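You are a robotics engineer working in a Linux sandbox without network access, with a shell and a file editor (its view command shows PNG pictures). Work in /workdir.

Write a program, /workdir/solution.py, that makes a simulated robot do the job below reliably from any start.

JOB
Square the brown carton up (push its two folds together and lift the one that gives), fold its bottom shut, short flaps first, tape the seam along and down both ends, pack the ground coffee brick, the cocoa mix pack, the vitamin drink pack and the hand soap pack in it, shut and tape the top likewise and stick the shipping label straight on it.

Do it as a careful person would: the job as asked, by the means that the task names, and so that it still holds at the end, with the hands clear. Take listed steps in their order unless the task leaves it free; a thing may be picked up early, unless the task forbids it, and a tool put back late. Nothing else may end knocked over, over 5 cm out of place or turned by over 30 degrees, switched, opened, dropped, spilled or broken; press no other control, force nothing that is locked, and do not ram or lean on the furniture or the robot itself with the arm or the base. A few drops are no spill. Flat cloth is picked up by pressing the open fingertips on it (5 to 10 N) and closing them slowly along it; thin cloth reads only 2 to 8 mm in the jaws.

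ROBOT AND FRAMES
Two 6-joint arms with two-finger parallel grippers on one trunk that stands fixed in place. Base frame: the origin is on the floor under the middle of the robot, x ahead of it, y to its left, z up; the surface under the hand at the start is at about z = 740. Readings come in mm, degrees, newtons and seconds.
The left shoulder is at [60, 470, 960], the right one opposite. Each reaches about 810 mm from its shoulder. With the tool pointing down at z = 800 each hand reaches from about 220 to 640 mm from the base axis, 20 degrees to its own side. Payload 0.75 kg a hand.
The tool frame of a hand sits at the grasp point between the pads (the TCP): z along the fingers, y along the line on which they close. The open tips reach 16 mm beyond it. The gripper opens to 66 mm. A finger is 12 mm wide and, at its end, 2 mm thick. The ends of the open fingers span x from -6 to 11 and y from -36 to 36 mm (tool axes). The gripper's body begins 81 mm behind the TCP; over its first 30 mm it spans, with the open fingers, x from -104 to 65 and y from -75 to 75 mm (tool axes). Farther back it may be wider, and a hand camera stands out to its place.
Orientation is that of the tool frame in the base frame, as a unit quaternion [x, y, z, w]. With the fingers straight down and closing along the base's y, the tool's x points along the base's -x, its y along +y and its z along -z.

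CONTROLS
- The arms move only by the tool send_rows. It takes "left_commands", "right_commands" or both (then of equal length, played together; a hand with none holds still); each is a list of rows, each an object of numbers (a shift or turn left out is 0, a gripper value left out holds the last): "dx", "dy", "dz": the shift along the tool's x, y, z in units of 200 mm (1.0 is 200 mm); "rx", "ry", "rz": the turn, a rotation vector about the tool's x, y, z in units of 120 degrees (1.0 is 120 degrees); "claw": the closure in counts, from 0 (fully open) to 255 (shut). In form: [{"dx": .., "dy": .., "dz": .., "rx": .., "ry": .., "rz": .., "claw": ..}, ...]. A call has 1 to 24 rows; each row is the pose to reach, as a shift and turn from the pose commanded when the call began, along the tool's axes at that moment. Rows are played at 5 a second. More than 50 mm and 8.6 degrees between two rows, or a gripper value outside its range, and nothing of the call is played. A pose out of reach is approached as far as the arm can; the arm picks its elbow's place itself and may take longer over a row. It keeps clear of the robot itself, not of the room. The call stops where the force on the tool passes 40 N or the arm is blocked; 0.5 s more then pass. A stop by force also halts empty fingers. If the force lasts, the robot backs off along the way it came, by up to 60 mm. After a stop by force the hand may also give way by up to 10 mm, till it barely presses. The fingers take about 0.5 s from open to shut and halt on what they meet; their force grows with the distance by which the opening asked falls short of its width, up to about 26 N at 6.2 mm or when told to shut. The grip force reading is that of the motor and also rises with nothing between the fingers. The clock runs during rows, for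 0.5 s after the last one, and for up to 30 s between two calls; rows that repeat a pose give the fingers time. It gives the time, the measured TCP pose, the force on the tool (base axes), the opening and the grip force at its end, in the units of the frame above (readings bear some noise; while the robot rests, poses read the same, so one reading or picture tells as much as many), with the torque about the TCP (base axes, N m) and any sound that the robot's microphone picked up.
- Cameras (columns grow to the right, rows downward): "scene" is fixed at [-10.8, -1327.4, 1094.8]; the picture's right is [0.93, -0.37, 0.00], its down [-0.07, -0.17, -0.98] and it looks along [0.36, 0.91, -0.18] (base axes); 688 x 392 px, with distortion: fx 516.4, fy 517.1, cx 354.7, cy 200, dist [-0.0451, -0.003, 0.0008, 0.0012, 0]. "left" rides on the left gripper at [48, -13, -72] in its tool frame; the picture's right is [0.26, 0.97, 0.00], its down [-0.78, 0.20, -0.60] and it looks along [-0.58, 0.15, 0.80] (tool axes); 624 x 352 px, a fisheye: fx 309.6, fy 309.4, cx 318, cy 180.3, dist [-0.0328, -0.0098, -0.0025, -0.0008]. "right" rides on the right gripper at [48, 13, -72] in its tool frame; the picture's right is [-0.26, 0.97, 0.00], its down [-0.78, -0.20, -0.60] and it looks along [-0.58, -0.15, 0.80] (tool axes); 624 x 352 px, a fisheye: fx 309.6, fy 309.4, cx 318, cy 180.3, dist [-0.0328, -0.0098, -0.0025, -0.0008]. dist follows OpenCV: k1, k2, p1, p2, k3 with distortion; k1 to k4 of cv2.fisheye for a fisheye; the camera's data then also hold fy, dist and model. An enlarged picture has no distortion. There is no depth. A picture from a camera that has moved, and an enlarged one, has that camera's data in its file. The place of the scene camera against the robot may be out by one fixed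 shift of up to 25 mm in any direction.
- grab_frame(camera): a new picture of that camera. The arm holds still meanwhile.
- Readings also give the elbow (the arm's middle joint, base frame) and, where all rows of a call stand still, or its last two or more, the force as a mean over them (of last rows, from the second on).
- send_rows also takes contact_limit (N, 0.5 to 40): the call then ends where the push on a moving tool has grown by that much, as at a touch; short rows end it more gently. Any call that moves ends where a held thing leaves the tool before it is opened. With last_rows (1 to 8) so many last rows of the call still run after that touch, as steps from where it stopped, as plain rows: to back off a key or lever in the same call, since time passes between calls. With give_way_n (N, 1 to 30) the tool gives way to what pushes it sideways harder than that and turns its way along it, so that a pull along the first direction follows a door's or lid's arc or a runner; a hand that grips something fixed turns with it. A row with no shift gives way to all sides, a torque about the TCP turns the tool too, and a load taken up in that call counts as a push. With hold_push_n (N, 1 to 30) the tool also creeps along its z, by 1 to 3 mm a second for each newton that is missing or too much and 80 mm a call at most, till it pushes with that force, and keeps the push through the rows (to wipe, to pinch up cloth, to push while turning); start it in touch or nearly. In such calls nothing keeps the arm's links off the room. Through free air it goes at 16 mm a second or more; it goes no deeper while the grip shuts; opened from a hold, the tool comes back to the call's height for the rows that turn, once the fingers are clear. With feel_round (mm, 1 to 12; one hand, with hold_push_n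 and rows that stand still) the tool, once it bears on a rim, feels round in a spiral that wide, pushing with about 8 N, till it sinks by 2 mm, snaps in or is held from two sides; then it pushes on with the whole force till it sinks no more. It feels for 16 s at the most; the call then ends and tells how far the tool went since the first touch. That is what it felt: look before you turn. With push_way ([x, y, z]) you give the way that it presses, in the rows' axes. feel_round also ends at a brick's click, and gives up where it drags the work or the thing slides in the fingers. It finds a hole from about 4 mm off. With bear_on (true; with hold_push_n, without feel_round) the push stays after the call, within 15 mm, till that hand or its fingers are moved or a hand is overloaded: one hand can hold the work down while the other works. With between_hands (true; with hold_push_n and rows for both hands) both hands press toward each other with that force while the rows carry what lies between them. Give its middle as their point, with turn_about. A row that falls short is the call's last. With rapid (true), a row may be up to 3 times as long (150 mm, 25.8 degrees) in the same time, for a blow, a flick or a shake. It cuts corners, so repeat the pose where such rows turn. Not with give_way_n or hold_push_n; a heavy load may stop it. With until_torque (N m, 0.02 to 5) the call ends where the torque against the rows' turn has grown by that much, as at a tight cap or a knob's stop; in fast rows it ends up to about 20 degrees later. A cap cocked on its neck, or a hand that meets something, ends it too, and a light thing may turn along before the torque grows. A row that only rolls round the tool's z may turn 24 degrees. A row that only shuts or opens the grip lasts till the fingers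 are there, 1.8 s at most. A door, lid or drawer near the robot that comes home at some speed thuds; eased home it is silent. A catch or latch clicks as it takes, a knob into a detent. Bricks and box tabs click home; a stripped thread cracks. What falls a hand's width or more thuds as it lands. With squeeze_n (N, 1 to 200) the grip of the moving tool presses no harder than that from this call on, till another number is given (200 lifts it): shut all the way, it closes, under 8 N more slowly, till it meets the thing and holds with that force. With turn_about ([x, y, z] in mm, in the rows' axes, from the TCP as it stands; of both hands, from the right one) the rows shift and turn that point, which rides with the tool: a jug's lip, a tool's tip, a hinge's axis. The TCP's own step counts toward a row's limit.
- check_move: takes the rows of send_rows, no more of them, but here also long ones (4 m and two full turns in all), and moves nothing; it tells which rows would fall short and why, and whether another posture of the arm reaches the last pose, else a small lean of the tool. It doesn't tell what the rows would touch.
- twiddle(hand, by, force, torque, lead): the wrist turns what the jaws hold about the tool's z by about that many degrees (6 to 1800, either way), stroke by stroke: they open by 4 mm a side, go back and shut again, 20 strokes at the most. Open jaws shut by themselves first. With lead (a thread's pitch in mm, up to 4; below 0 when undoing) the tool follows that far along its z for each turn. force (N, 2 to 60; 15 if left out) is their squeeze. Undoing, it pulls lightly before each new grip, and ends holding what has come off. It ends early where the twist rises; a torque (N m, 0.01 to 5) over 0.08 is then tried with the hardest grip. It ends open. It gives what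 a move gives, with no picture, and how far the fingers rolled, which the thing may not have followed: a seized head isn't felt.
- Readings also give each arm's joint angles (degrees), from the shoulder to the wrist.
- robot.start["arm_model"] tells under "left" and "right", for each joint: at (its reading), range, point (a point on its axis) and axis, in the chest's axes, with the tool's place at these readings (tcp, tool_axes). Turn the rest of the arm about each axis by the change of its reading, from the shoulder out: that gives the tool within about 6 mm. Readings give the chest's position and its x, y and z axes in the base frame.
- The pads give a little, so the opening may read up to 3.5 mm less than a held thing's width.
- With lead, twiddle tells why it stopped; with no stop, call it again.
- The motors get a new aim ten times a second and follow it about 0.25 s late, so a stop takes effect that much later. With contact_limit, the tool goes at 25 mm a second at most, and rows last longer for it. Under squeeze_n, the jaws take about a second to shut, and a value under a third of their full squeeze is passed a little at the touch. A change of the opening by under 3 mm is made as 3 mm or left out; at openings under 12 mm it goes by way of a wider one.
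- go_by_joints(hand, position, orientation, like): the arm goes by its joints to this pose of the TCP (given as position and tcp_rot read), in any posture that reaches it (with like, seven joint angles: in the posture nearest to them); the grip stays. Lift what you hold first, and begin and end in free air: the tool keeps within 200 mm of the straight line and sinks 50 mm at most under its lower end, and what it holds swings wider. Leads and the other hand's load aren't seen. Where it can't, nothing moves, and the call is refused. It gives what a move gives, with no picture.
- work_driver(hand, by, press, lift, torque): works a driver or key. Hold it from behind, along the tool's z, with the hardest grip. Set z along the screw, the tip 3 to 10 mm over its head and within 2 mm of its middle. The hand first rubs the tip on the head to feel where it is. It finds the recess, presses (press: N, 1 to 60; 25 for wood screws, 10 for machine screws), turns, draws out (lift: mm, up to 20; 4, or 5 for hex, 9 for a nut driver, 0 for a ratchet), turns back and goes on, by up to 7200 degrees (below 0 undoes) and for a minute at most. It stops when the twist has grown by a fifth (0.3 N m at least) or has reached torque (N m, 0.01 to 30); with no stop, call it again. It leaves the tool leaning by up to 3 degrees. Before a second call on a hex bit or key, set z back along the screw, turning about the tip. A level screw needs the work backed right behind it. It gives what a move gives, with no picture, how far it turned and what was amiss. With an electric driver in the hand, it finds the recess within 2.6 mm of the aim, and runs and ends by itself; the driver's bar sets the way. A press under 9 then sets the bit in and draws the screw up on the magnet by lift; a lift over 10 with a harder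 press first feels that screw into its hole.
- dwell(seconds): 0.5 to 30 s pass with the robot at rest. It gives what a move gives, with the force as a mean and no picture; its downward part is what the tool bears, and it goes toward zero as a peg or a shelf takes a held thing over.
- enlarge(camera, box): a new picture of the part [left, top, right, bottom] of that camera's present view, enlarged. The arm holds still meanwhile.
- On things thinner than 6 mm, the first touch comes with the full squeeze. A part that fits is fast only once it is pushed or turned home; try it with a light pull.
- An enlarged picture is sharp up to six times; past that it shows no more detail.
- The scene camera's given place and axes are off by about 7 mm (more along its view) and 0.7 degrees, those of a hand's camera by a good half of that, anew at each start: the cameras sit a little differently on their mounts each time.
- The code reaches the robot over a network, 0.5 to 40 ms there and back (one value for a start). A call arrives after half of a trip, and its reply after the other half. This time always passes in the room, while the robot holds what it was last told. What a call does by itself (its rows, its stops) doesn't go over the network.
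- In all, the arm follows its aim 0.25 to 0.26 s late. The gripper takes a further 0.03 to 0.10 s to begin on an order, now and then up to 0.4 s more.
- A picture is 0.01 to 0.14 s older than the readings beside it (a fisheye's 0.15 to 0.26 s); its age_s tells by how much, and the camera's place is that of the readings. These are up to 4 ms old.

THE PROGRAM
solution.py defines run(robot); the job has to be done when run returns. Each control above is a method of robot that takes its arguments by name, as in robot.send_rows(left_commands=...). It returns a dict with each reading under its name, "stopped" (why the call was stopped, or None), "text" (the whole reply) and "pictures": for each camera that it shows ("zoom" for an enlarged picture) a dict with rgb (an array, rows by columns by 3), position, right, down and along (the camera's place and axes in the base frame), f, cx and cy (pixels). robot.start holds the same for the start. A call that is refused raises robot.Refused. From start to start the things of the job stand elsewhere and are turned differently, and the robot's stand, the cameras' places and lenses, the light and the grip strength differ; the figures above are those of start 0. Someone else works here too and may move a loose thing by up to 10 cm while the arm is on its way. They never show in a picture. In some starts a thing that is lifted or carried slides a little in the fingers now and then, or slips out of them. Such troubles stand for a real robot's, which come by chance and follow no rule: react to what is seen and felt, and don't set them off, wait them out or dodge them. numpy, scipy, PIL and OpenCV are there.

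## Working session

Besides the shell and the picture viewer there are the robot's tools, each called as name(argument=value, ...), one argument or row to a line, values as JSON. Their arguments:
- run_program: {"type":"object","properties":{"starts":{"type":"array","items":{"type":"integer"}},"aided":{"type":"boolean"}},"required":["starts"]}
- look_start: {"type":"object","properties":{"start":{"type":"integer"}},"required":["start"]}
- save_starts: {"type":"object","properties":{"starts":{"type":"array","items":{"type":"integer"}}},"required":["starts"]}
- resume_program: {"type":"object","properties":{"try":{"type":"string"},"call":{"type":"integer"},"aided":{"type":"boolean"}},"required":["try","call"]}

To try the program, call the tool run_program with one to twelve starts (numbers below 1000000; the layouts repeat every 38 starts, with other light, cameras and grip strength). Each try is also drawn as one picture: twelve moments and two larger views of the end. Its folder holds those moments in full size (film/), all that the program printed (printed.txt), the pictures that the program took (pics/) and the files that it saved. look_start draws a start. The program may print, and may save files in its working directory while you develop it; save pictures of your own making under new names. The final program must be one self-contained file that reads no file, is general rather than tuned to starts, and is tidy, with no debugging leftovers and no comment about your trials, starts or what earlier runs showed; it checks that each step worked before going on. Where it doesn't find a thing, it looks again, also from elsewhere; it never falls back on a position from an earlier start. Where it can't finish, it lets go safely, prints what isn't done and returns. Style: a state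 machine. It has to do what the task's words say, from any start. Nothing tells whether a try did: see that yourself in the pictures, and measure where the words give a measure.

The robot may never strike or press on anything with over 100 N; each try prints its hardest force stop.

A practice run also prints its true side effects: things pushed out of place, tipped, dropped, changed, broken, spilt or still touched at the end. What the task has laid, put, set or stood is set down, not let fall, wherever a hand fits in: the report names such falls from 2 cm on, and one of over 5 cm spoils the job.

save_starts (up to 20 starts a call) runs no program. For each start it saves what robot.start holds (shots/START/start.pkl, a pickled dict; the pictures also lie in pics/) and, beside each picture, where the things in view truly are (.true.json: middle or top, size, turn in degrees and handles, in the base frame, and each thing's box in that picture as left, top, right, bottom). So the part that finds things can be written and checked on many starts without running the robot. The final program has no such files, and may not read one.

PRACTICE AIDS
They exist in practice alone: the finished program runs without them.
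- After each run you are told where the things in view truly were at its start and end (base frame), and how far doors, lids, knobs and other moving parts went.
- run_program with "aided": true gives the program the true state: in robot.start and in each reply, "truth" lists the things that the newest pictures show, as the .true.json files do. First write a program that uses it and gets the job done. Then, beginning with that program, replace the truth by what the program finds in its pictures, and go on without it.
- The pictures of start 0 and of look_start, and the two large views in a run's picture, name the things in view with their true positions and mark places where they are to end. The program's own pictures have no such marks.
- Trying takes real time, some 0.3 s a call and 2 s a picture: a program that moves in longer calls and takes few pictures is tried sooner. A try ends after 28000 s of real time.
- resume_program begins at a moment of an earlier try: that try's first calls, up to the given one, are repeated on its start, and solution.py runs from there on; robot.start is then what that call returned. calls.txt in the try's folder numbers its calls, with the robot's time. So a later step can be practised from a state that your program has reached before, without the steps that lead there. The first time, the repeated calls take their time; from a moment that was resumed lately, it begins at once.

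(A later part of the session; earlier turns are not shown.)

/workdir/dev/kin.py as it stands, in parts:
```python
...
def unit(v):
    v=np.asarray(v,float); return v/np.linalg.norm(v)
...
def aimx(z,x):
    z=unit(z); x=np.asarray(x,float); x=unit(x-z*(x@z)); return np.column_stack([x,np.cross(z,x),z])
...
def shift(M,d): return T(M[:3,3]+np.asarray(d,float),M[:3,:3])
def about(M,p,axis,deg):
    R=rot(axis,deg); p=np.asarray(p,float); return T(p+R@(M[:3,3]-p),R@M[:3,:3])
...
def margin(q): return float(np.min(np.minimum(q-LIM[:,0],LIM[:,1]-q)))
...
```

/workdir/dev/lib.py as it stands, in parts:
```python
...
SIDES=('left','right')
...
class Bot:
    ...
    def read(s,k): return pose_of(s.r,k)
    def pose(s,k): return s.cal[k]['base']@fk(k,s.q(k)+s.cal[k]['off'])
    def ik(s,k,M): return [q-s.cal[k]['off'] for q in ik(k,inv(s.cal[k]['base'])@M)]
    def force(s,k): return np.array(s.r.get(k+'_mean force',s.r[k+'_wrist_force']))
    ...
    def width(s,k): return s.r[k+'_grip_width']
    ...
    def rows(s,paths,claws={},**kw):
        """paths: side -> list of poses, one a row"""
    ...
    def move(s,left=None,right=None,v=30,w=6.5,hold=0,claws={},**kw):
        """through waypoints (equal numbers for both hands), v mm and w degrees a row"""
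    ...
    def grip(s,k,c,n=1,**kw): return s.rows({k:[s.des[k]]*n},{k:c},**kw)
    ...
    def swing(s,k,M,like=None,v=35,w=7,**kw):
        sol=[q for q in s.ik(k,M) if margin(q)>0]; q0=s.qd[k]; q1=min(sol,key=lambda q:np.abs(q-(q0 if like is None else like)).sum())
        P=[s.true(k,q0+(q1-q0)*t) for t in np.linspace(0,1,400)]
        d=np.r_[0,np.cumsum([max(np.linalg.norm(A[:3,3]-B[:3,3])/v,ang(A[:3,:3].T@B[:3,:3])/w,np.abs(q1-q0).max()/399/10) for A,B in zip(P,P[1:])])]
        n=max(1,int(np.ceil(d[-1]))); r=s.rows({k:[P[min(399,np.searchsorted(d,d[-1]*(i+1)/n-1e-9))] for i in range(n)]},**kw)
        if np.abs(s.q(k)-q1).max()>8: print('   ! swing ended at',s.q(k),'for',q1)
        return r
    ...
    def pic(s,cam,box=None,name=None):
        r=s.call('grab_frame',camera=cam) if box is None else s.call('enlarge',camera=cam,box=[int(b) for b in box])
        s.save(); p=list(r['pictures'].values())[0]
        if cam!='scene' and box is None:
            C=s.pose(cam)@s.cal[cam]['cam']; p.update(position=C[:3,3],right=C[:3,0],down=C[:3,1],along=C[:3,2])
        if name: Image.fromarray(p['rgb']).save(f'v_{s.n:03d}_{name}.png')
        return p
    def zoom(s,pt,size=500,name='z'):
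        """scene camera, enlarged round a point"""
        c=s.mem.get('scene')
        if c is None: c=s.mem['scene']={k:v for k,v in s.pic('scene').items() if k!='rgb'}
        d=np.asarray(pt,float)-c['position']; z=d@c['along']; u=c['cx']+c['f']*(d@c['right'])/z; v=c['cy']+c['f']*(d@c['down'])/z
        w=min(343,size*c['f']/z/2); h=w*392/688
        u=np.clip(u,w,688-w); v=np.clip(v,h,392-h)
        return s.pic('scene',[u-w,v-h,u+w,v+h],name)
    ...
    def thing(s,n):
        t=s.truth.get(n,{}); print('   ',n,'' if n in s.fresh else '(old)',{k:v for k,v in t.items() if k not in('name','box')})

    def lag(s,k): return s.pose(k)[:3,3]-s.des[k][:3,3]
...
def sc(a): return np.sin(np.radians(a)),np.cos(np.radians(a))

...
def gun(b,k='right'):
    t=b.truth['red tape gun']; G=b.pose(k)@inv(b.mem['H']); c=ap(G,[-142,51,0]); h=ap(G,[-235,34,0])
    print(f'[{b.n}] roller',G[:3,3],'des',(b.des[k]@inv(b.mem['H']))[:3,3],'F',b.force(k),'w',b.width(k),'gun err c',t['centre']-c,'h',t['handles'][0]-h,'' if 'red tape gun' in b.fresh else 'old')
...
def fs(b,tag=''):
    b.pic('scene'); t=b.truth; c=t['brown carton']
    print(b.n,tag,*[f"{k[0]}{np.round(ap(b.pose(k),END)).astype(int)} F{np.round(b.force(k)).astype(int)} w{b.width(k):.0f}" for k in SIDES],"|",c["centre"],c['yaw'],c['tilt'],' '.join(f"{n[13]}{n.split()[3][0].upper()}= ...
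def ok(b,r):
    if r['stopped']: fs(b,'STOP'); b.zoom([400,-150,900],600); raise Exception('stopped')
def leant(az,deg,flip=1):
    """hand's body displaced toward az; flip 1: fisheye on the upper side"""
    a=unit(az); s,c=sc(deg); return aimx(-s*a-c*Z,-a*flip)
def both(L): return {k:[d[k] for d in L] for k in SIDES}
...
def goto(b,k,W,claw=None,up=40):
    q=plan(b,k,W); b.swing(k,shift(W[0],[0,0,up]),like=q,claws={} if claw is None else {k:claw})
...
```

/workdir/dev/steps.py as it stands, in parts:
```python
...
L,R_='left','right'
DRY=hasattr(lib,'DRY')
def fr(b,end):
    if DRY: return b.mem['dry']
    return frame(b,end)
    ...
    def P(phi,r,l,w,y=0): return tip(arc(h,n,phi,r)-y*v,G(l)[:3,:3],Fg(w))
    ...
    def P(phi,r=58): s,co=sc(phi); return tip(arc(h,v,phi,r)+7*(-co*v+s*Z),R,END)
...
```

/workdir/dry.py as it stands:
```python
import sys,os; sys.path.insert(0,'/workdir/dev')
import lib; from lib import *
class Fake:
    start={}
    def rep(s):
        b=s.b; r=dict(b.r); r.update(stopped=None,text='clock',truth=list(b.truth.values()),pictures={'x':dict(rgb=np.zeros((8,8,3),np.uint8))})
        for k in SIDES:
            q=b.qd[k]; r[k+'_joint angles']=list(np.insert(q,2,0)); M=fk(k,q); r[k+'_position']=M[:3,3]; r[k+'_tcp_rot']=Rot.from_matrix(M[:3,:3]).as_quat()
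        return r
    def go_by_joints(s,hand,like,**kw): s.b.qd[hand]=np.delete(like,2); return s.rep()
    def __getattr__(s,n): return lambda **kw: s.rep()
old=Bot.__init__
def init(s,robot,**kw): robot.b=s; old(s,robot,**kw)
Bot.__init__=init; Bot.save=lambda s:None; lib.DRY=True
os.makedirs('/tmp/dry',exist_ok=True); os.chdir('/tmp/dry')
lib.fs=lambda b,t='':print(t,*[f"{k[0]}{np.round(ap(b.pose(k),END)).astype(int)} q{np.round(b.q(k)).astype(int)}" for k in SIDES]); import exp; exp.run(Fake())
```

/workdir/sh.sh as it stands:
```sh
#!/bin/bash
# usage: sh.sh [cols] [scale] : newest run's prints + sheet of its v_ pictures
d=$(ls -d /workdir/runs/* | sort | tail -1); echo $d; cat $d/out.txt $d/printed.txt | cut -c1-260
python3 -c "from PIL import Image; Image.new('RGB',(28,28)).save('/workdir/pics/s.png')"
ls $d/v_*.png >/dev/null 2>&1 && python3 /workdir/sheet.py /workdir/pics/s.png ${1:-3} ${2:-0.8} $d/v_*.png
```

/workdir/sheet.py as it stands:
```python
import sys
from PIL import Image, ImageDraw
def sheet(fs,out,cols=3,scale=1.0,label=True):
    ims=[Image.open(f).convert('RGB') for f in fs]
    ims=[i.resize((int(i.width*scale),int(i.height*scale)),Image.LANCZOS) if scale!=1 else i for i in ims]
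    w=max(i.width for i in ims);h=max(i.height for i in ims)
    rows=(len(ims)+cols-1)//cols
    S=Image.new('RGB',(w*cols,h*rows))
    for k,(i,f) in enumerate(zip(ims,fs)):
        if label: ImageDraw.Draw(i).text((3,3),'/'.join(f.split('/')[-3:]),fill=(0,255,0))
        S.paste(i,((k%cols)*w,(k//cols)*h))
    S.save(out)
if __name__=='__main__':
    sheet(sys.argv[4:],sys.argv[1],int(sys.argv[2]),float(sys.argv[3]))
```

View /workdir/pics/s.png

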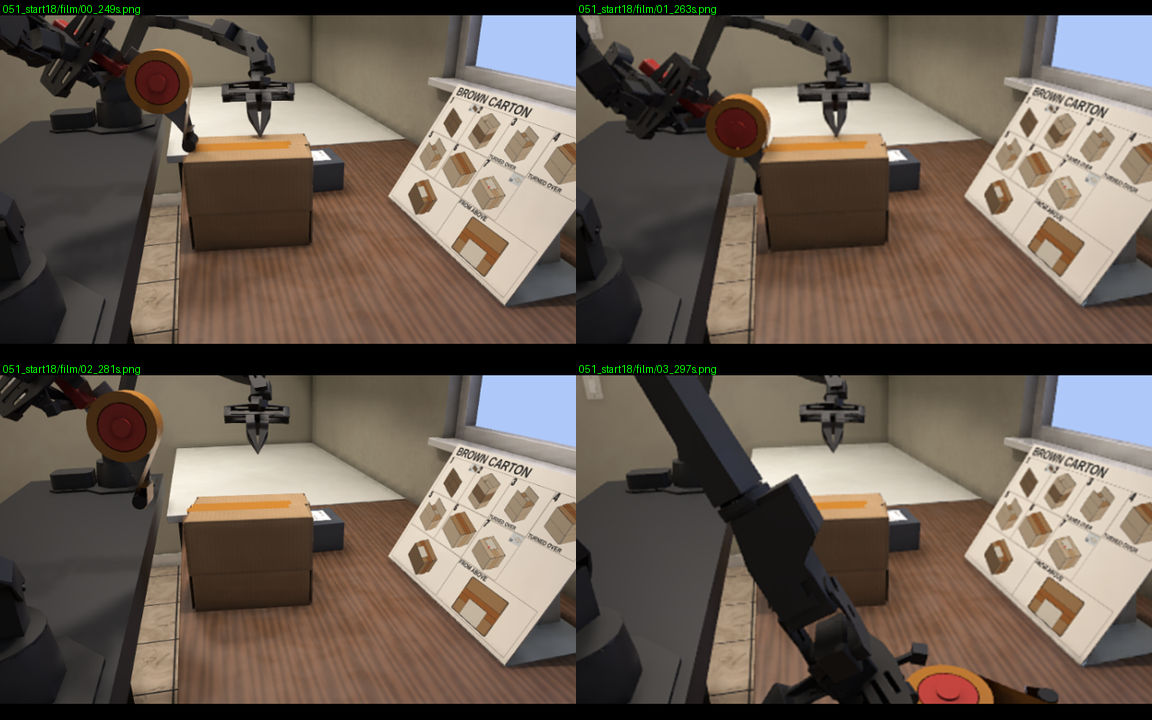

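```bash
cd /workdir
cat > dev/exp.py <<'E'
from steps import *
def run(robot):
    b=Bot(robot,cal=18,resume=('051_start18',222)); b.verb=260; k='right'; l='left'
    G=b.mem['G0']; H=b.mem['H']
    for z in (250,200,150,100,70,50,30,15,5):
        r=b.move(right=shift(G@H,z*Z),v=20); b.pic('scene'); t=b.truth['red tape gun']; gun(b); print(t['tilt'],t['foot_top_z'])
        if z in (250,100,30): b.pic('right',name='r')
        if r['stopped']: break
E
```

```text
(no output)
```

resume_program(
  try="051_start18",
  call=222,
  aided=true,
)

```text
start 18: the program ran to its end; ended at 304 s after 21 calls; force stops 0; side effects: wj gun is still touched; picture: runs/052_start18/film.png
truly, at the start (base frame, mm): brown carton middle [420.0, -135.0, 742.0], turned -90.0 degrees; ground coffee brick middle [335.0, 60.0, 760.0], turned 0.0 degrees; brown carton inside top [375.0, -135.0, 818.0], turned -90.0 degrees; cocoa mix pack middle [321.0, 220.0, 758.0], turned 137.0 degrees; vitamin drink pack middle [428.0, 107.0, 755.0], turned -84.0 degrees; hand soap pack middle [451.0, 198.0, 755.0], turned 174.0 degrees; shipping label middle [545.0, 100.0, 815.0], turned -90.0 degrees; brown carton front bottom flap middle [331.0, -135.0, 742.0], turned to 0.0 degrees (shut 90.0, open 0.0); brown carton left bottom flap middle [335.0, -100.0, 748.0], turned to 0.0 degrees (shut 90.0, open 0.0); label feeder middle [571.0, 100.0, 777.0], turned -90.0 degrees; brown carton left wall middle [420.0, -100.0, 748.0], turned to 2.0 degrees (shut 90.0, open 0.0); brown carton back bottom flap middle [331.0, -285.0, 751.0], turned to 0.0 degrees (shut 90.0, open 0.0); brown carton back wall middle [420.0, -285.0, 751.0], turned to 178.0 degrees (shut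 90.0, open 0.0); brown carton right bottom flap middle [335.0, -320.0, 744.0], turned to -0.0 degrees (shut 90.0, open 0.0); brown carton left top flap middle [505.0, -100.0, 748.0], turned to 0.0 degrees (shut 90.0, open 0.0); brown carton front top flap middle [509.0, -135.0, 742.0], turned to 0.0 degrees (shut 90.0, open 0.0)
truly, at the end (base frame, mm): brown carton middle [396.0, -35.0, 866.0], turned 173.0 degrees; ground coffee brick middle [335.0, 60.0, 760.0], turned 0.0 degrees; brown carton inside top [387.0, -111.0, 911.0], turned 173.0 degrees; shipping label middle [545.0, 100.0, 815.0], turned -90.0 degrees; red tape gun middle [439.0, -518.0, 773.0], turned 11.0 degrees; brown carton front bottom flap middle [391.0, -72.0, 917.0], turned to 90.3 degrees (shut 90.0, open 0.0); brown carton left bottom flap middle [457.0, -118.0, 913.0], turned to 90.0 degrees (shut 90.0, open 0.0); brown carton right bottom flap middle [310.0, -103.0, 913.0], turned to 90.0 degrees (shut 90.0, open 0.0); brown carton back bottom flap middle [376.0, -148.0, 917.0], turned to 90.0 degrees (shut 90.0, open 0.0); brown carton front top flap middle [396.0, -34.0, 778.0], turned to -0.9 degrees (shut 90.0, open 0.0); brown carton left wall middle [494.0, -124.0, 866.0], turned to 87.5 degrees (shut 90.0, open 0.0); label feeder middle [571.0, 100.0, 777.0], turned -90.0 degrees; brown carton right wall middle [272.0, -97.0, 866.0], turned to 87.5 degrees (shut 90.0, open 0.0); brown carton back wall middle [371.0, -186.0, 866.0], turned to 92.5 degrees (shut 90.0, open 0.0); brown carton left top flap middle [494.0, -124.0, 782.0], turned to -0.0 degrees (shut 90.0, open 0.0); brown carton right top flap middle [272.0, -97.0, 782.0], turned to -0.0 degrees (shut 90.0, open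 0.0)
truly, parts that move: brown carton front bottom flap turns from 90 (shut) to 0 (open) degrees: 0 at the start, 0 to 90.3 on the way, 90.3 at the end; brown carton left bottom flap turns from 90 (shut) to 0 (open) degrees: 0 at the start, 0 to 90 on the way, 90 at the end; brown carton left wall turns from 90 (shut) to 0 (open) degrees: 2 at the start, 2 to 87.5 on the way, 87.5 at the end; brown carton back bottom flap turns from 90 (shut) to 0 (open) degrees: 0 at the start, 0 to 90 on the way, 90 at the end; brown carton back wall turns from 90 (shut) to 0 (open) degrees: 178 at the start, 92.5 to 178 on the way, 92.5 at the end; brown carton right bottom flap turns from 90 (shut) to 0 (open) degrees: -0 at the start, -0 to 90 on the way, 90 at the end; brown carton left top flap turns from 90 (shut) to 0 (open) degrees: 0 at the start, 0 to 0 on the way, -0 at the end; brown carton front top flap turns from 90 (shut) to 0 (open) degrees: 0 at the start, -0.9 to 0 on the way, -0.9 at the end
```

```bash
cd /workdir; ./sh.sh 3 0.8
```

```text
/workdir/runs/052_start18
[224] roller [ 586.9 -549.2 1013.8] des [ 587.7 -551.6 1019. ] F [ 1.  -0.4 -1.7] w 21.8 gun err c [ 3.9  0.9 -2.9] h [3.3 0.5 1.7] 
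4 [976.0, 1053.0]
[227] roller [ 585.6 -546.7  963.5] des [ 587.7 -551.6  969. ] F [-0.1 -0.9 -1.5] w 21.8 gun err c [ 4.4  1.1 -3.2] h [3.6 1.1 2.3] 
4 [925.0, 1004.0]
[229] roller [ 585.7 -546.7  914.4] des [ 587.7 -551.6  919. ] F [ 0.4 -0.3 -2.2] w 21.8 gun err c [ 4.2  1.5 -2.4] h [3.5 1.3 2.4] 
4 [875.0, 954.0]
[231] roller [ 585.3 -544.8  865. ] des [ 587.7 -551.6  869. ] F [ 0.4 -0.6 -2.5] w 21.8 gun err c [ 3.6  1.5 -3.6] h [2.9 2.2 1.5] 
4 [825.0, 904.0]
[234] roller [ 585.6 -544.1  835.3] des [ 587.7 -551.6  839. ] F [ 0.9 -1.6 -2.5] w 21.8 gun err c [ 3.4  1.3 -2.9] h [2.6 1.3 2.1] 
4 [796.0, 874.0]
[236] roller [ 586.2 -543.6  816. ] des [ 587.7 -551.6  819. ] F [ 1.2 -0.7 -2.4] w 21.8 gun err c [ 3.8  1.1 -3.4] h [3.  2.3 2.5] 
4 [776.0, 855.0]
[238] roller [ 586.2 -544.5  795. ] des [ 587.7 -551.6  799. ] F [ 0.8 -0.5 -2.5] w 21.8 gun err c [ 2.8  2.5 -3.7] h [3.  2.4 2.1] 
4 [754.0, 834.0]
[241] roller [ 585.4 -543.3  779.2] des [ 587.7 -551.6  784. ] F [ 1.2 -0.4 -2.8] w 21.8 gun err c [ 3.5  1.5 -2.2] h [2.8 1.4 2.4] 
4 [739.0, 820.0]
[243] roller [ 585.3 -544.4  771.6] des [ 587.7 -551.6  774. ] F [-1.8  1.2  0.8] w 21.8 gun err c [ 2.7  2.5 -1.1] h [ 2.   2.4 -0. ] 
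1 [740.0, 806.0]
```

View /workdir/pics/s.png

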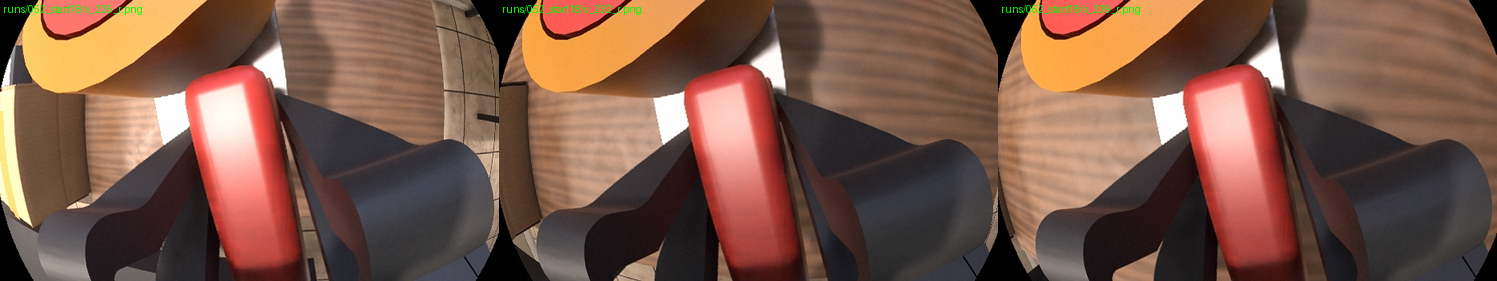

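```bash
cd /workdir
cat an/layouts.py; python3 an/layouts.py; ls pics | head -40
```

```text
import json,glob,numpy as np,cv2
S=0.36
ims=[]
for n in range(20):
    th={}
    for f in glob.glob(f'shots/{n}/pics/*.true.json'):
        for t in json.load(open(f))['things']: th[t['name']]=t
    im=np.full((230,400,3),255,np.uint8)
    px=lambda p:(int((450-p[1])*S),int((760-p[0])*S))
    def box(c,yaw,a0,a1,b0,b1,col,f=1):
        y=np.radians(yaw); u=np.array([np.cos(y),np.sin(y)]); v=np.array([-u[1],u[0]])
        P=np.array([px(np.array(c[:2])+a*u+b*v) for a,b in((a0,b0),(a1,b0),(a1,b1),(a0,b1))])
        cv2.fillPoly(im,[P],col) if f<0 else cv2.polylines(im,[P],True,col,1)
    for x in range(200,800,100): cv2.line(im,px((x,450)),px((x,-660)),(225,)*3)
    for y in range(-600,500,100): cv2.line(im,px((130,y)),px((760,y)),(225 if y else 150,)*3)
    for k,t in th.items():
        if k=='brown carton': box(t['centre'],t['yaw'],-110,260,-127,127,(60,120,180))
        col={'ground':(0,200,230),'cocoa':(160,0,120),'vitamin':(0,120,255),'hand':(0,170,0),'label':(60,60,60),'red':(0,0,255)}.get(k.split()[0])
        if col: s=t['size']; box(t['centre'],t['yaw'],-s[0]/2,s[0]/2,-s[1]/2,s[1]/2,col,-1 if 'gun' not in k else 1)
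        if 'gun' in k: cv2.circle(im,px(t['handles'][0]),3,col,-1)
    cv2.putText(im,str(n),(3,18),0,0.6,(0,0,0),2); cv2.rectangle(im,(0,0),(399,229),(0,0,0)); ims.append(im)
cv2.imwrite('pics/s.png',np.vstack([np.hstack(ims[i:i+4]) for i in range(0,20,4)]))
s.png
sheet_a.png
sheet_b.png
```

View /workdir/pics/s.png

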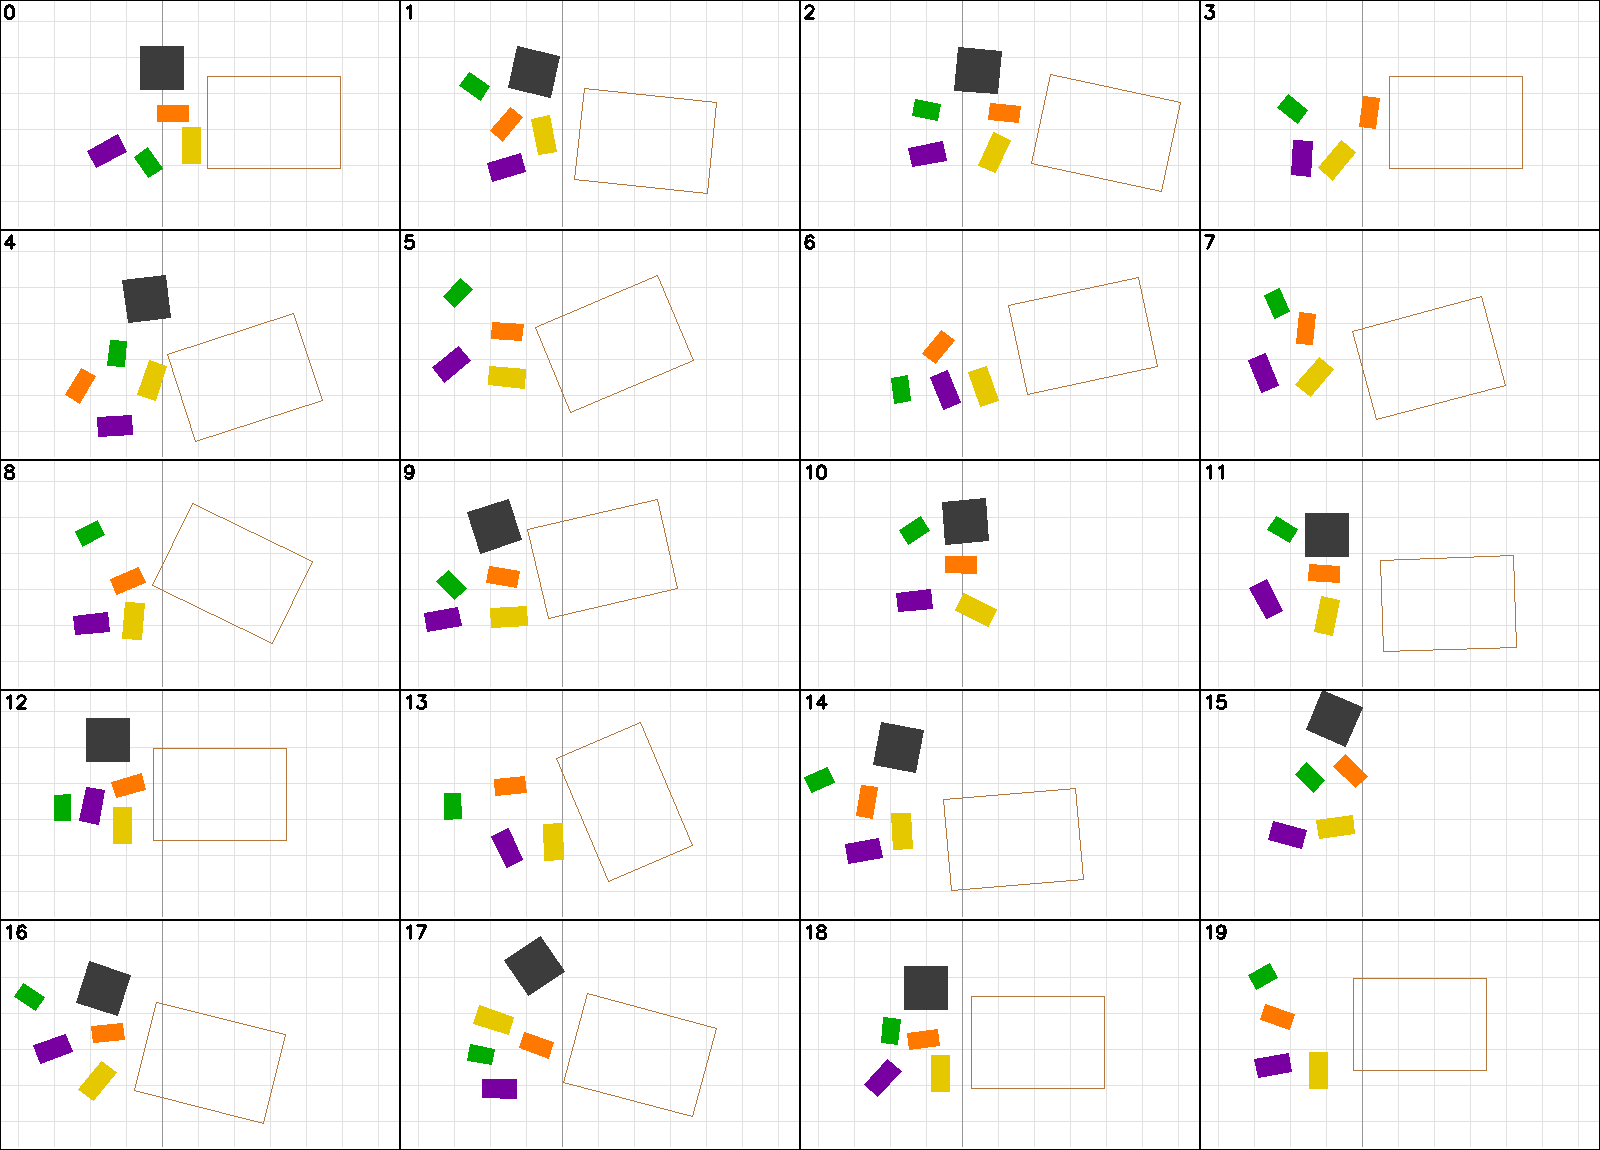

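```bash
cd /workdir
cat >> dev/steps.py <<'E'
def claw(w): return float(np.clip(255*(1-w/66),0,255))
def settle(b,**W):
    for i in range(2):
        e={k:M[:3,3]-b.pose(k)[:3,3] for k,M in W.items()}
        if DRY or max(np.linalg.norm(x) for x in e.values())<2: break
        for k in e: b.mem['bias'+k]=b.mem.get('bias'+k,0)+e[k]
        b.move(**W)
    print('   settle',i,{k[0]:(b.mem.get('bias'+k),M[:3,3]-b.pose(k)[:3,3]) for k,M in W.items()})
def packframe(b,name):
    t=b.truth[name]; return T(t['centre'],rot(Z,t['yaw'])),np.array(t['size'])
def carry(b,name,D,lean=0,off=0,high=1010):
    """D: pose of the pack's middle at the end; its x is the tool's x"""
    k=L; P,sz=packframe(b,name); s,c=sc(lean); H=T([off,0,sz[2]/2-3],aimx([s,0,-c],X))
    opts=[]
    for f in (0,180):
        G=P@T(R=rot(Z,f))@H; E=D@H; W=[shift(G,45*Z),G,T([*G[:2,3],high],G[:3,:3])]
        for q in b.ik(k,G):
            for qe in b.ik(k,E):
                if min(margin(q),margin(qe))>8 and q[4]>0 and qe[4]>0: opts.append((np.abs(q-qe).sum()+.3*np.abs(q-b.q(k)).sum(),f,q,qe,W))
    _,f,q,qe,W=min(opts,key=lambda o:o[0]); E=D@H; print('   carry',name,np.round(q),np.round(qe))
    b.swing(k,W[2],like=q,claws={k:claw(sz[1]+14)}); b.move(left=W[0],v=25); settle(b,left=W[0]); ok(b,b.move(left=W[1],v=10))
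    b.grip(k,255,2,squeeze_n=10); print('   grip',b.width(k),b.r['left_grip_force'],b.lag(k)); b.move(left=shift(W[1],40*Z),v=10); print('   lifted',b.force(k),b.lag(k))
    b.move(left=W[2],v=25); b.swing(k,T([*E[:2,3],high],E[:3,:3]),like=qe); b.move(left=shift(E,(185 if D[2,3]>sz[2]/2+744 else 50)*Z),v=20); settle(b,left=b.des[k]); b.pic('scene'); b.pic(k,name='l')
    print('   in hand',ap(b.pose(k)@inv(H),[0,0,0])-b.truth[name]['centre'])
    ok(b,b.move(left=shift(E,25*Z),v=15)); settle(b,left=b.des[k]); ok(b,b.move(left=E,v=6)); print('   down',b.force(k),b.lag(k))
    b.grip(k,claw(sz[1]+10),3); b.move(left=[E@T([0,0,-30]),T([*(E@T([0,0,-30]))[:2,3],high],E[:3,:3])],v=15); b.pic(k); b.thing(name); print('   aimed',D[:3,3])
def flapholds(C,phi,lean=14):
    """both hands on the long flaps, spread by phi"""
    out={}
    for k,sg in ((L,1),(R_,-1)):
        G=T([0,sg*77,58],leant(-X,20,-1)); ax=np.cross(Z,sg*Y); h=np.array([0,sg*77,0])
        out[k]=C@T(about(G,h,ax,phi)[:3,3],about(G,h,ax,max(phi,lean))[:3,:3])
    return out
def cframe(F): c,u,v=F; return T(c,np.column_stack([u,v,Z]))
def back(w,d): return {k:M@T([0,0,-d]) for k,M in w.items()}
def up(w,d): return {k:shift(M,d*Z) for k,M in w.items()}
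E
cat > dev/exp.py <<'E'
from steps import *
def run(robot):
    b=Bot(robot,cal=18,resume=('051_start18',254)); b.verb=260; k='right'; l='left'
    b.mem['dry']=(np.array([394,-112,843.]),rot(Z,-7)@X,rot(Z,-7)@Y)
    b.swing(k,T([380,-330,1000],DOWN)); b.move(left=shift(b.des[l],[0,100,50])); b.pic('scene')
    carry(b,'ground coffee brick',T([400,350,759],rot(Z,180)),0,0,900)
    b.pic('scene'); C=cframe(fr(b,'top')); print(C[:3,3]); P=T([350,-30,C[2,3]],rot(Z,-25))
    W=[up(back(flapholds(C,0),45),60),back(flapholds(C,0),45),flapholds(C,0),flapholds(C,14),flapholds(C,40),flapholds(C,66),flapholds(C,36),flapholds(P,36),back(flapholds(P,36),50)]
    for s in SIDES: goto(b,s,[w[s] for w in W],60,0)
    b.move(**W[1],v=15); settle(b,**W[1]); b.move(**W[2],v=12); b.move(**W[3],v=4,claws={s:[110,160,210,255] for s in SIDES},squeeze_n=200); b.rows({s:[b.des[s]] for s in SIDES},{s:255 for s in SIDES}); fs(b,'pinch')
    ok(b,b.move(**both(W[4:6]),v=8)); fs(b,'spread'); b.move(**W[6],v=8); b.move(**W[7],v=10,w=3); fs(b,'dragged'); b.zoom(P[:3,3],500)
    b.rows({s:[b.des[s]]*2 for s in SIDES},{s:100 for s in SIDES}); b.move(**W[8],v=15); b.move(left=shift(W[8][l],[0,50,50]),right=shift(W[8][k],[0,-150,50])); fs(b,'free')
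    b.mem['dry']=(P[:3,3],P[:3,0],P[:3,1])
    for name,a,vv in (('ground coffee brick',54,-39),('cocoa mix pack',-54,-39),('vitamin drink pack',54,39),('hand soap pack',-54,39)):
        b.pic('scene'); C=cframe(fr(b,'top')); sz=b.truth[name]['size']; s,c=sc(18)
        D=T([*C[:2,3],746],C[:3,:3])@T([a,vv,sz[2]/2*c+sz[1]/2*s],rot(X,18*np.sign(vv))@rot(Z,0 if a>0 else 180))
        D=shift(D,np.sign(vv)*C[:3,1]*3)
        carry(b,name,D,20 if a>0 else 0,-10); fs(b)
    b.pic(l,name='end')
E
python3 dry.py 2>&1 | grep -v -E "settle|grip|lifted|in hand|down|aimed|centre"
```

```text
   carry ground coffee brick [56. 41. 83.  2. 55. 57.] [ 19.  23. 119.   2.  38.  20.]
[ 394. -112.  843.]
   plan left (30, 19, array([58, 32, 57, -5, 67, 57]), array([ 36,  15, 105,  50,  39, -13]))
   plan right (26, 72, array([ 42,  -2, 107,  -5,  56,  56]), array([ 63,  -4, 132, -48,  29, 137]))
pinch l[410 -26 885] q[57 37 68 -6 51 58] r[ 389 -199  885] q[ 40   7 116  -7  36  57]
spread l[414   3 860] q[ 41  34 107 128  38 -64] r[ 385 -228  860] q[ 14  18 143 129  58 -82]
dragged l[398  60 878] q[ 39  23 102  54  34 -16] r[ 312 -125  878] q[ 60   5 129 -61  23 149]
free l[394 143 966] q[ 30   6 107  46  48 -12] r[ 285 -293  966] q[ 38 -35 147  -5  32  76]
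   carry ground coffee brick [ 64.  37.  95. -25.  42. -95.] [  59.   52.   64.    7.   37. -144.]
 l[372 -76 996] q[  59   38   47    5   68 -142] r[ 285 -293  966] q[ 38 -35 147  -5  32  76]
   carry cocoa mix pack [ 43.  25. 116.   2.  38.   2.] [60. 47. 71. 21. 52. 26.]
 l[296 -41 995] q[59 35 49 17 85 36] r[ 285 -293  966] q[ 38 -35 147  -5  32  76]
   carry vitamin drink pack [ 48.  55.  60.  -9.  81. -32.] [  62.   58.   52.  -26.   66. -133.]
Traceback (most recent call last):
  File "/workdir/dry.py", line 16, in <module>
    lib.fs=lambda b,t='':print(t,*[f"{k[0]}{np.round(ap(b.pose(k),END)).astype(int)} q{np.round(b.q(k)).astype(int)}" for k in SIDES]); import exp; exp.run(Fake())
                                                                                                                                                    ~~~~~~~^^^^^^^^
  File "/workdir/dev/exp.py", line 18, in run
    carry(b,name,D,20 if a>0 else 0,-10); fs(b)
    ~~~~~^^^^^^^^^^^^^^^^^^^^^^^^^^^^^^^
  File "/workdir/dev/steps.py", line 98, in carry
  File "/workdir/dev/lib.py", line 110, in swing
    sol=[q for q in s.ik(k,M) if margin(q)>0]; q0=s.qd[k]; q1=min(sol,key=lambda q:np.abs(q-(q0 if like is None else like)).sum())
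                                                              ~~~^^^^^^^^^^^^^^^^^^^^^^^^^^^^^^^^^^^^^^^^^^^^^^^^^^^^^^^^^^^^^^^^^
ValueError: min() iterable argument is empty
```

```bash
cd /workdir; python3 - <<'E'
s=open('dev/steps.py').read()
a=s.index('def carry'); e=s.index('def flapholds')
s=s[:a]+'''def above(k,M,z,reach=560):
    """M lifted to height z, leant toward the shoulder as far as the reach asks"""
    M=T([*M[:2,3],z],M[:3,:3]); d=unit((SH[k]-M[:3,3])*[1,1,0])
    for a in range(0,50,2):
        N=about(M,M[:3,3],np.cross(Z,d),a)
        if np.linalg.norm(ap(N,[0,0,-200])-SH[k])<reach: break
    return N
def carry(b,name,D,lean=0,off=0,high=980):
    """D: pose of the pack's middle at the end; its x is the tool's x"""
    k=L; P,sz=packframe(b,name); s,c=sc(lean); H=T([off,0,sz[2]/2-3],aimx([s,0,-c],X))
    opts=[]
    for f in (0,180):
        G=P@T(R=rot(Z,f))@H; E=D@H; W=[shift(G,45*Z),G,above(k,G,high)]
        for q in b.ik(k,G):
            for qe in b.ik(k,E):
                if min(margin(q),margin(qe))>8 and q[4]>0 and qe[4]>0: opts.append((np.abs(q-qe).sum()+.3*np.abs(q-b.q(k)).sum()+3*max(0,70-q[2]),f,q,qe,W))
    _,f,q,qe,W=min(opts,key=lambda o:o[0]); E=D@H; print('   carry',name,np.round(q),np.round(qe))
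    b.swing(k,W[2],like=q,claws={k:claw(sz[1]+14)}); b.move(left=W[0],v=25); settle(b,left=W[0]); ok(b,b.move(left=W[1],v=10))
    b.grip(k,255,2,squeeze_n=10); print('   grip',b.width(k),b.r['left_grip_force'],b.lag(k)); b.move(left=shift(W[1],40*Z),v=10); print('   lifted',b.force(k),b.lag(k))
    E1=shift(E,(95 if high>950 else 50)*Z)
    b.move(left=W[2],v=25); b.swing(k,above(k,E,high),like=qe); b.move(left=E1,v=20); settle(b,left=E1); b.pic('scene'); b.pic(k,name='l')
    print('   in hand',ap(b.pose(k)@inv(H),[0,0,0])-b.truth[name]['centre'])
    ok(b,b.move(left=shift(E,25*Z),v=15)); settle(b,left=b.des[k]); ok(b,b.move(left=E,v=6)); print('   down',b.force(k),b.lag(k))
    b.grip(k,claw(sz[1]+10),3); b.move(left=[E@T([0,0,-30]),E1,above(k,E,high)],v=15); b.pic(k); b.thing(name); print('   aimed',D[:3,3])
'''+s[e:]
s=s.replace("G=T([0,sg*77,58],leant(-X,20,-1))","G=T([0,sg*77,58],leant(-X,20 if sg>0 else -5,-1))")
open('dev/steps.py','w').write(s)
E
sed -i 's/P=T(\[350,-30/P=T([345,-10/' dev/exp.py; python3 dry.py 2>&1 | grep -v -E "settle|grip|lifted|in hand|down|aimed|centre"
```

```text
   carry ground coffee brick [56. 41. 83.  2. 55. 57.] [ 19.  23. 119.   2.  38.  20.]
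[ 394. -112.  843.]
   plan left (30, 19, array([58, 32, 57, -5, 67, 57]), array([ 34,  13, 109,  52,  39, -17]))
   plan right (46, 9, array([31, 11, 87, 18, 80, 35]), array([ 45,  -2, 126,  40,  31,  40]))
pinch l[410 -26 885] q[57 37 68 -6 51 58] r[ 382 -198  884] q[ 31  16 101  20  62  29]
spread l[414   3 860] q[ 41  34 107 128  38 -64] r[ 379 -226  860] q[  7  24 126  89  68 -55]
dragged l[393  80 878] q[ 38  20 106  56  34 -20] r[ 301 -102  877] q[ 47   8 123  48  24  33]
free l[389 163 966] q[ 27   4 111  47  49 -15] r[ 292 -280  967] q[ 16 -22 135  42  55  19]
   carry ground coffee brick [ 64.  37.  95. -25.  42. -95.] [  58.   48.   72.    8.   33. -145.]
 l[373 -69 966] q[  58   34   59    6   57 -143] r[ 292 -280  967] q[ 16 -22 135  42  55  19]
   carry cocoa mix pack [ 43.  25. 116.   2.  38.   2.] [59. 44. 78. 22. 49. 24.]
 l[287 -30 965] q[59 31 62 18 76 34] r[ 292 -280  967] q[ 16 -22 135  42  55  19]
   carry vitamin drink pack [ 48.  55.  60.  -9.  81. -32.] [  62.   54.   62.  -27.   61. -131.]
 l[409   6 966] q[  62   36   57  -26   75 -138] r[ 292 -280  967] q[ 16 -22 135  42  55  19]
   carry hand soap pack [33. 41. 86.  2. 53. 29.] [ 63.  50.  67. -12.  74.  46.]
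 l[324  46 965] q[ 64  33  58 -12  94  41] r[ 292 -280  967] q[ 16 -22 135  42  55  19]
```

resume_program(
  try="051_start18",
  call=254,
  aided=true,
)

```text
start 18: the program ran to its end; ended at 423 s after 65 calls; force stops 4, the hardest at 68 N; side effects: wj carton front top is still touched; picture: runs/053_start18/film.png
truly, at the start (base frame, mm): brown carton middle [420.0, -135.0, 742.0], turned -90.0 degrees; ground coffee brick middle [335.0, 60.0, 760.0], turned 0.0 degrees; brown carton inside top [375.0, -135.0, 818.0], turned -90.0 degrees; cocoa mix pack middle [321.0, 220.0, 758.0], turned 137.0 degrees; vitamin drink pack middle [428.0, 107.0, 755.0], turned -84.0 degrees; hand soap pack middle [451.0, 198.0, 755.0], turned 174.0 degrees; shipping label middle [545.0, 100.0, 815.0], turned -90.0 degrees; brown carton front bottom flap middle [331.0, -135.0, 742.0], turned to 0.0 degrees (shut 90.0, open 0.0); brown carton left bottom flap middle [335.0, -100.0, 748.0], turned to 0.0 degrees (shut 90.0, open 0.0); label feeder middle [571.0, 100.0, 777.0], turned -90.0 degrees; brown carton left wall middle [420.0, -100.0, 748.0], turned to 2.0 degrees (shut 90.0, open 0.0); brown carton back bottom flap middle [331.0, -285.0, 751.0], turned to 0.0 degrees (shut 90.0, open 0.0); brown carton back wall middle [420.0, -285.0, 751.0], turned to 178.0 degrees (shut 90.0, open 0.0); brown carton right bottom flap middle [335.0, -320.0, 744.0], turned to -0.0 degrees (shut 90.0, open 0.0); brown carton left top flap middle [505.0, -100.0, 748.0], turned to 0.0 degrees (shut 90.0, open 0.0); brown carton front top flap middle [509.0, -135.0, 742.0], turned to 0.0 degrees (shut 90.0, open 0.0)
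truly, at the end (base frame, mm): brown carton middle [382.0, -90.0, 792.0], turned -22.0 degrees; ground coffee brick middle [345.0, 104.0, 766.0], turned -22.0 degrees; brown carton inside top [352.0, -162.0, 749.0], turned -22.0 degrees; cocoa mix pack middle [321.0, 220.0, 758.0], turned 137.0 degrees; vitamin drink pack middle [419.0, 130.0, 755.0], turned -85.0 degrees; shipping label middle [545.0, 100.0, 815.0], turned -90.0 degrees; brown carton front top flap middle [391.0, -68.0, 874.0], turned to -35.1 degrees (shut 90.0, open 0.0); brown carton back top flap middle [323.0, -249.0, 881.0], turned to -28.1 degrees (shut 90.0, open 0.0); brown carton front bottom flap middle [367.0, -126.0, 743.0], turned to 90.1 degrees (shut 90.0, open 0.0); brown carton left top flap middle [252.0, -118.0, 879.0], turned to -1.2 degrees (shut 90.0, open 0.0); brown carton left wall middle [252.0, -120.0, 794.0], turned to 87.5 degrees (shut 90.0, open 0.0); brown carton left bottom flap middle [288.0, -134.0, 747.0], turned to 89.8 degrees (shut 90.0, open 0.0); brown carton right top flap middle [460.0, -203.0, 879.0], turned to -0.0 degrees (shut 90.0, open 0.0); brown carton right wall middle [459.0, -205.0, 794.0], turned to 87.5 degrees (shut 90.0, open 0.0); brown carton right bottom flap middle [423.0, -193.0, 747.0], turned to 89.8 degrees (shut 90.0, open 0.0); brown carton back bottom flap middle [343.0, -200.0, 744.0], turned to 89.9 degrees (shut 90.0, open 0.0)
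truly, parts that move: brown carton front bottom flap turns from 90 (shut) to 0 (open) degrees: 0 at the start, 0 to 90.3 on the way, 90.1 at the end; brown carton left bottom flap turns from 90 (shut) to 0 (open) degrees: 0 at the start, 0 to 90 on the way, 89.8 at the end; brown carton left wall turns from 90 (shut) to 0 (open) degrees: 2 at the start, 2 to 87.5 on the way, 87.5 at the end; brown carton back bottom flap turns from 90 (shut) to 0 (open) degrees: 0 at the start, 0 to 90 on the way, 89.9 at the end; brown carton back wall turns from 90 (shut) to 0 (open) degrees: 178 at the start, 92.5 to 178 on the way, 92.5 at the end; brown carton right bottom flap turns from 90 (shut) to 0 (open) degrees: -0 at the start, -0 to 90 on the way, 89.8 at the end; brown carton left top flap turns from 90 (shut) to 0 (open) degrees: 0 at the start, -1.5 to 0.3 on the way, -1.2 at the end; brown carton front top flap turns from 90 (shut) to 0 (open) degrees: 0 at the start, -79.3 to 6.4 on the way, -35.1 at the end
```

```bash
cd /workdir; sed -i 's/if extra: print(.   !.,s.n,\[e\[:s.verb\] for e in extra if not e.startswith(.stops so far.)\])/extra=[e[:s.verb] for e in extra if not e.startswith("stops so far")]\n            if extra: print("   !",s.n,extra)/' dev/lib.py; ./sh.sh 3 0.75 | grep -v '\[\]$' | cut -c1-200
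```

```text
/workdir/runs/053_start18
   carry ground coffee brick [56. 41. 83.  2. 55. 57.] [ 19.  23. 119.   2.  38.  20.]
   settle 1 {'l': (array([ 1.5, -3.3, 13.9]), array([-0.2,  0.5,  1.2]))}
   grip 0.0 0.3 [-1.7  0.9  0.1]
   lifted [-0.9  1.2 -2.1] [-0.5 -1.   0.8]
   settle 1 {'l': (array([ 2.2, -1.8,  4.8]), array([-0. , -0.2,  0.7]))}
   in hand [ 62.6 261.4  42.3]
   settle 1 {'l': (array([1.4, 0.4, 5. ]), array([ 0. , -1.8,  0.9]))}
   down [ 1.2 -1.1  1.1] [-0.6  2.1 -0.7]
    ground coffee brick  {'centre': [337.0, 89.0, 766.0], 'size': [100.0, 52.0, 40.0], 'yaw': -7.0, 'tilt': 90, 'foot_top_z': [740.0, 792.0]}
   aimed [400. 350. 759.]
[ 330.  -103.5  843.5]
   plan left (35, 29, array([64, 24, 71, -8, 63, 64]), array([ 34,  13, 109,  52,  39, -17]))
   plan right (38, 9, array([37,  2, 99, 17, 76, 41]), array([ 45,  -2, 126,  40,  31,  40]))
   settle 1 {'l': (array([-1.2,  1.1, 11.6]), array([ 1.4, -1.5,  4.9])), 'r': (array([ 5.1,  2.7, 32.5]), array([ 0.2, -0.5, -0.7]))}
287 pinch l[343 -18 881] F[ 3 -9  0] w2 r[ 309 -185  888] F[3 7 0] w3 | [337.0, -27.0, 792.0] -8.0 90 bB=90 bT=-12 fB=90? fT=-11 lB=90? lT=0 lW=88 rB=90? rT=-0
289 spread l[347  11 862] F[ 1 -5  2] w3 r[ 301 -212  867] F[1 4 1] w3 | [332.0, -22.0, 794.0] -9.0 89 bB=90 bT=-63 fB=90? fT=-62 lB=90? lT=0 lW=88 rB=90? rT=-0
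292 dragged l[391  78 882] F[-3  0 -1] w2 r[293 -98 885] F[-3 -1  1] w3 | [370.0, 64.0, 800.0] -25.0 91 bB=90 bT=-33 fB=90? fT=-36 lB=90? lT=0 lW=88? rB=90? rT=-0
297 free l[389 163 968] F[ 3 -2 -1] w40 r[ 294 -277  978] F[4 2 1] w40 | [369.0, 66.0, 792.0] -25.0 90 bB=90 bT=-30 fB=90? fT=-29 lB=90? lT=-0 lW=88 rB=90? rT=0
   carry ground coffee brick [  57.   28.  110.  -23.   27. -122.] [  59.   46.   74.    7.   32. -145.]
   settle 1 {'l': (array([-3.1,  3.1, -8.6]), array([-0.7, -2. ,  6.1]))}
   grip 66.2 9.9 [-0.8 -8.2 13.2]
   lifted [-0.5 -0.2 -2.4] [ -4.6   3.5 -15.4]
   ! 307 ['stopped in row 4 (left hand): the held thing left the tool; the commanded pose is now the measured one']
   settle 1 {'l': (array([ -2.2,   6. , -22.3]), array([-1.9,  1. , -1.7]))}
   in hand [  28.2 -171.4  104.3]
   ! 315 ['stopped in row 1 (left hand): the force on the tool passed its limit at 61 N (the readings are from after the stop); the commanded pose is now the measured one']
   ! 316 ['stopped in row 2 (left hand): the force on the tool passed its limit at 56 N (the readings are from after the stop); the commanded pose is now the measured one']
   settle 1 {'l': (array([  -1. ,   40.9, -104.4]), array([ -4.2,  17.8, -43.9]))}
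   ! 317 ['stopped in row 3 (left hand): the force on the tool passed its limit at 50 N (the readings are from after the stop); the commanded pose is now the measured one']
318 STOP l[380 -83 845] F[1 1 2] w8 r[ 292 -279  977] F[0 0 0] w40 | [382.0, -90.0, 792.0] -22.0 89 bB=90 bT=-28 fB=90 fT=-36 lB=90 lT=-1 lW=88 rB=90 rT=-0
Traceback (most recent call last):
  File "solution.py", line 6, in run
    try: exp.run(robot)
         ~~~~~~~^^^^^^^
  File "/workdir/dev/exp.py", line 18, in run
    carry(b,name,D,20 if a>0 else 0,-10); fs(b)
    ~~~~~^^^^^^^^^^^^^^^^^^^^^^^^^^^^^^^
  File "/workdir/dev/steps.py", line 108, in carry
    ok(b,b.move(left=shift(E,25*Z),v=15)); settle(b,left=b.des[k]); ok(b,b.move(left=E,v=6)); print('   down',b.force(k),b.lag(k))
                                                                    ~~^^^^^^^^^^^^^^^^^^^^^^
  File "/workdir/dev/lib.py", line 226, in ok
    if r['stopped']: fs(b,'STOP'); b.zoom([400,-150,900],600); raise Exception('stopped')
                                                               ^^^^^^^^^^^^^^^^^^^^^^^^^^
Exception: stopped
```

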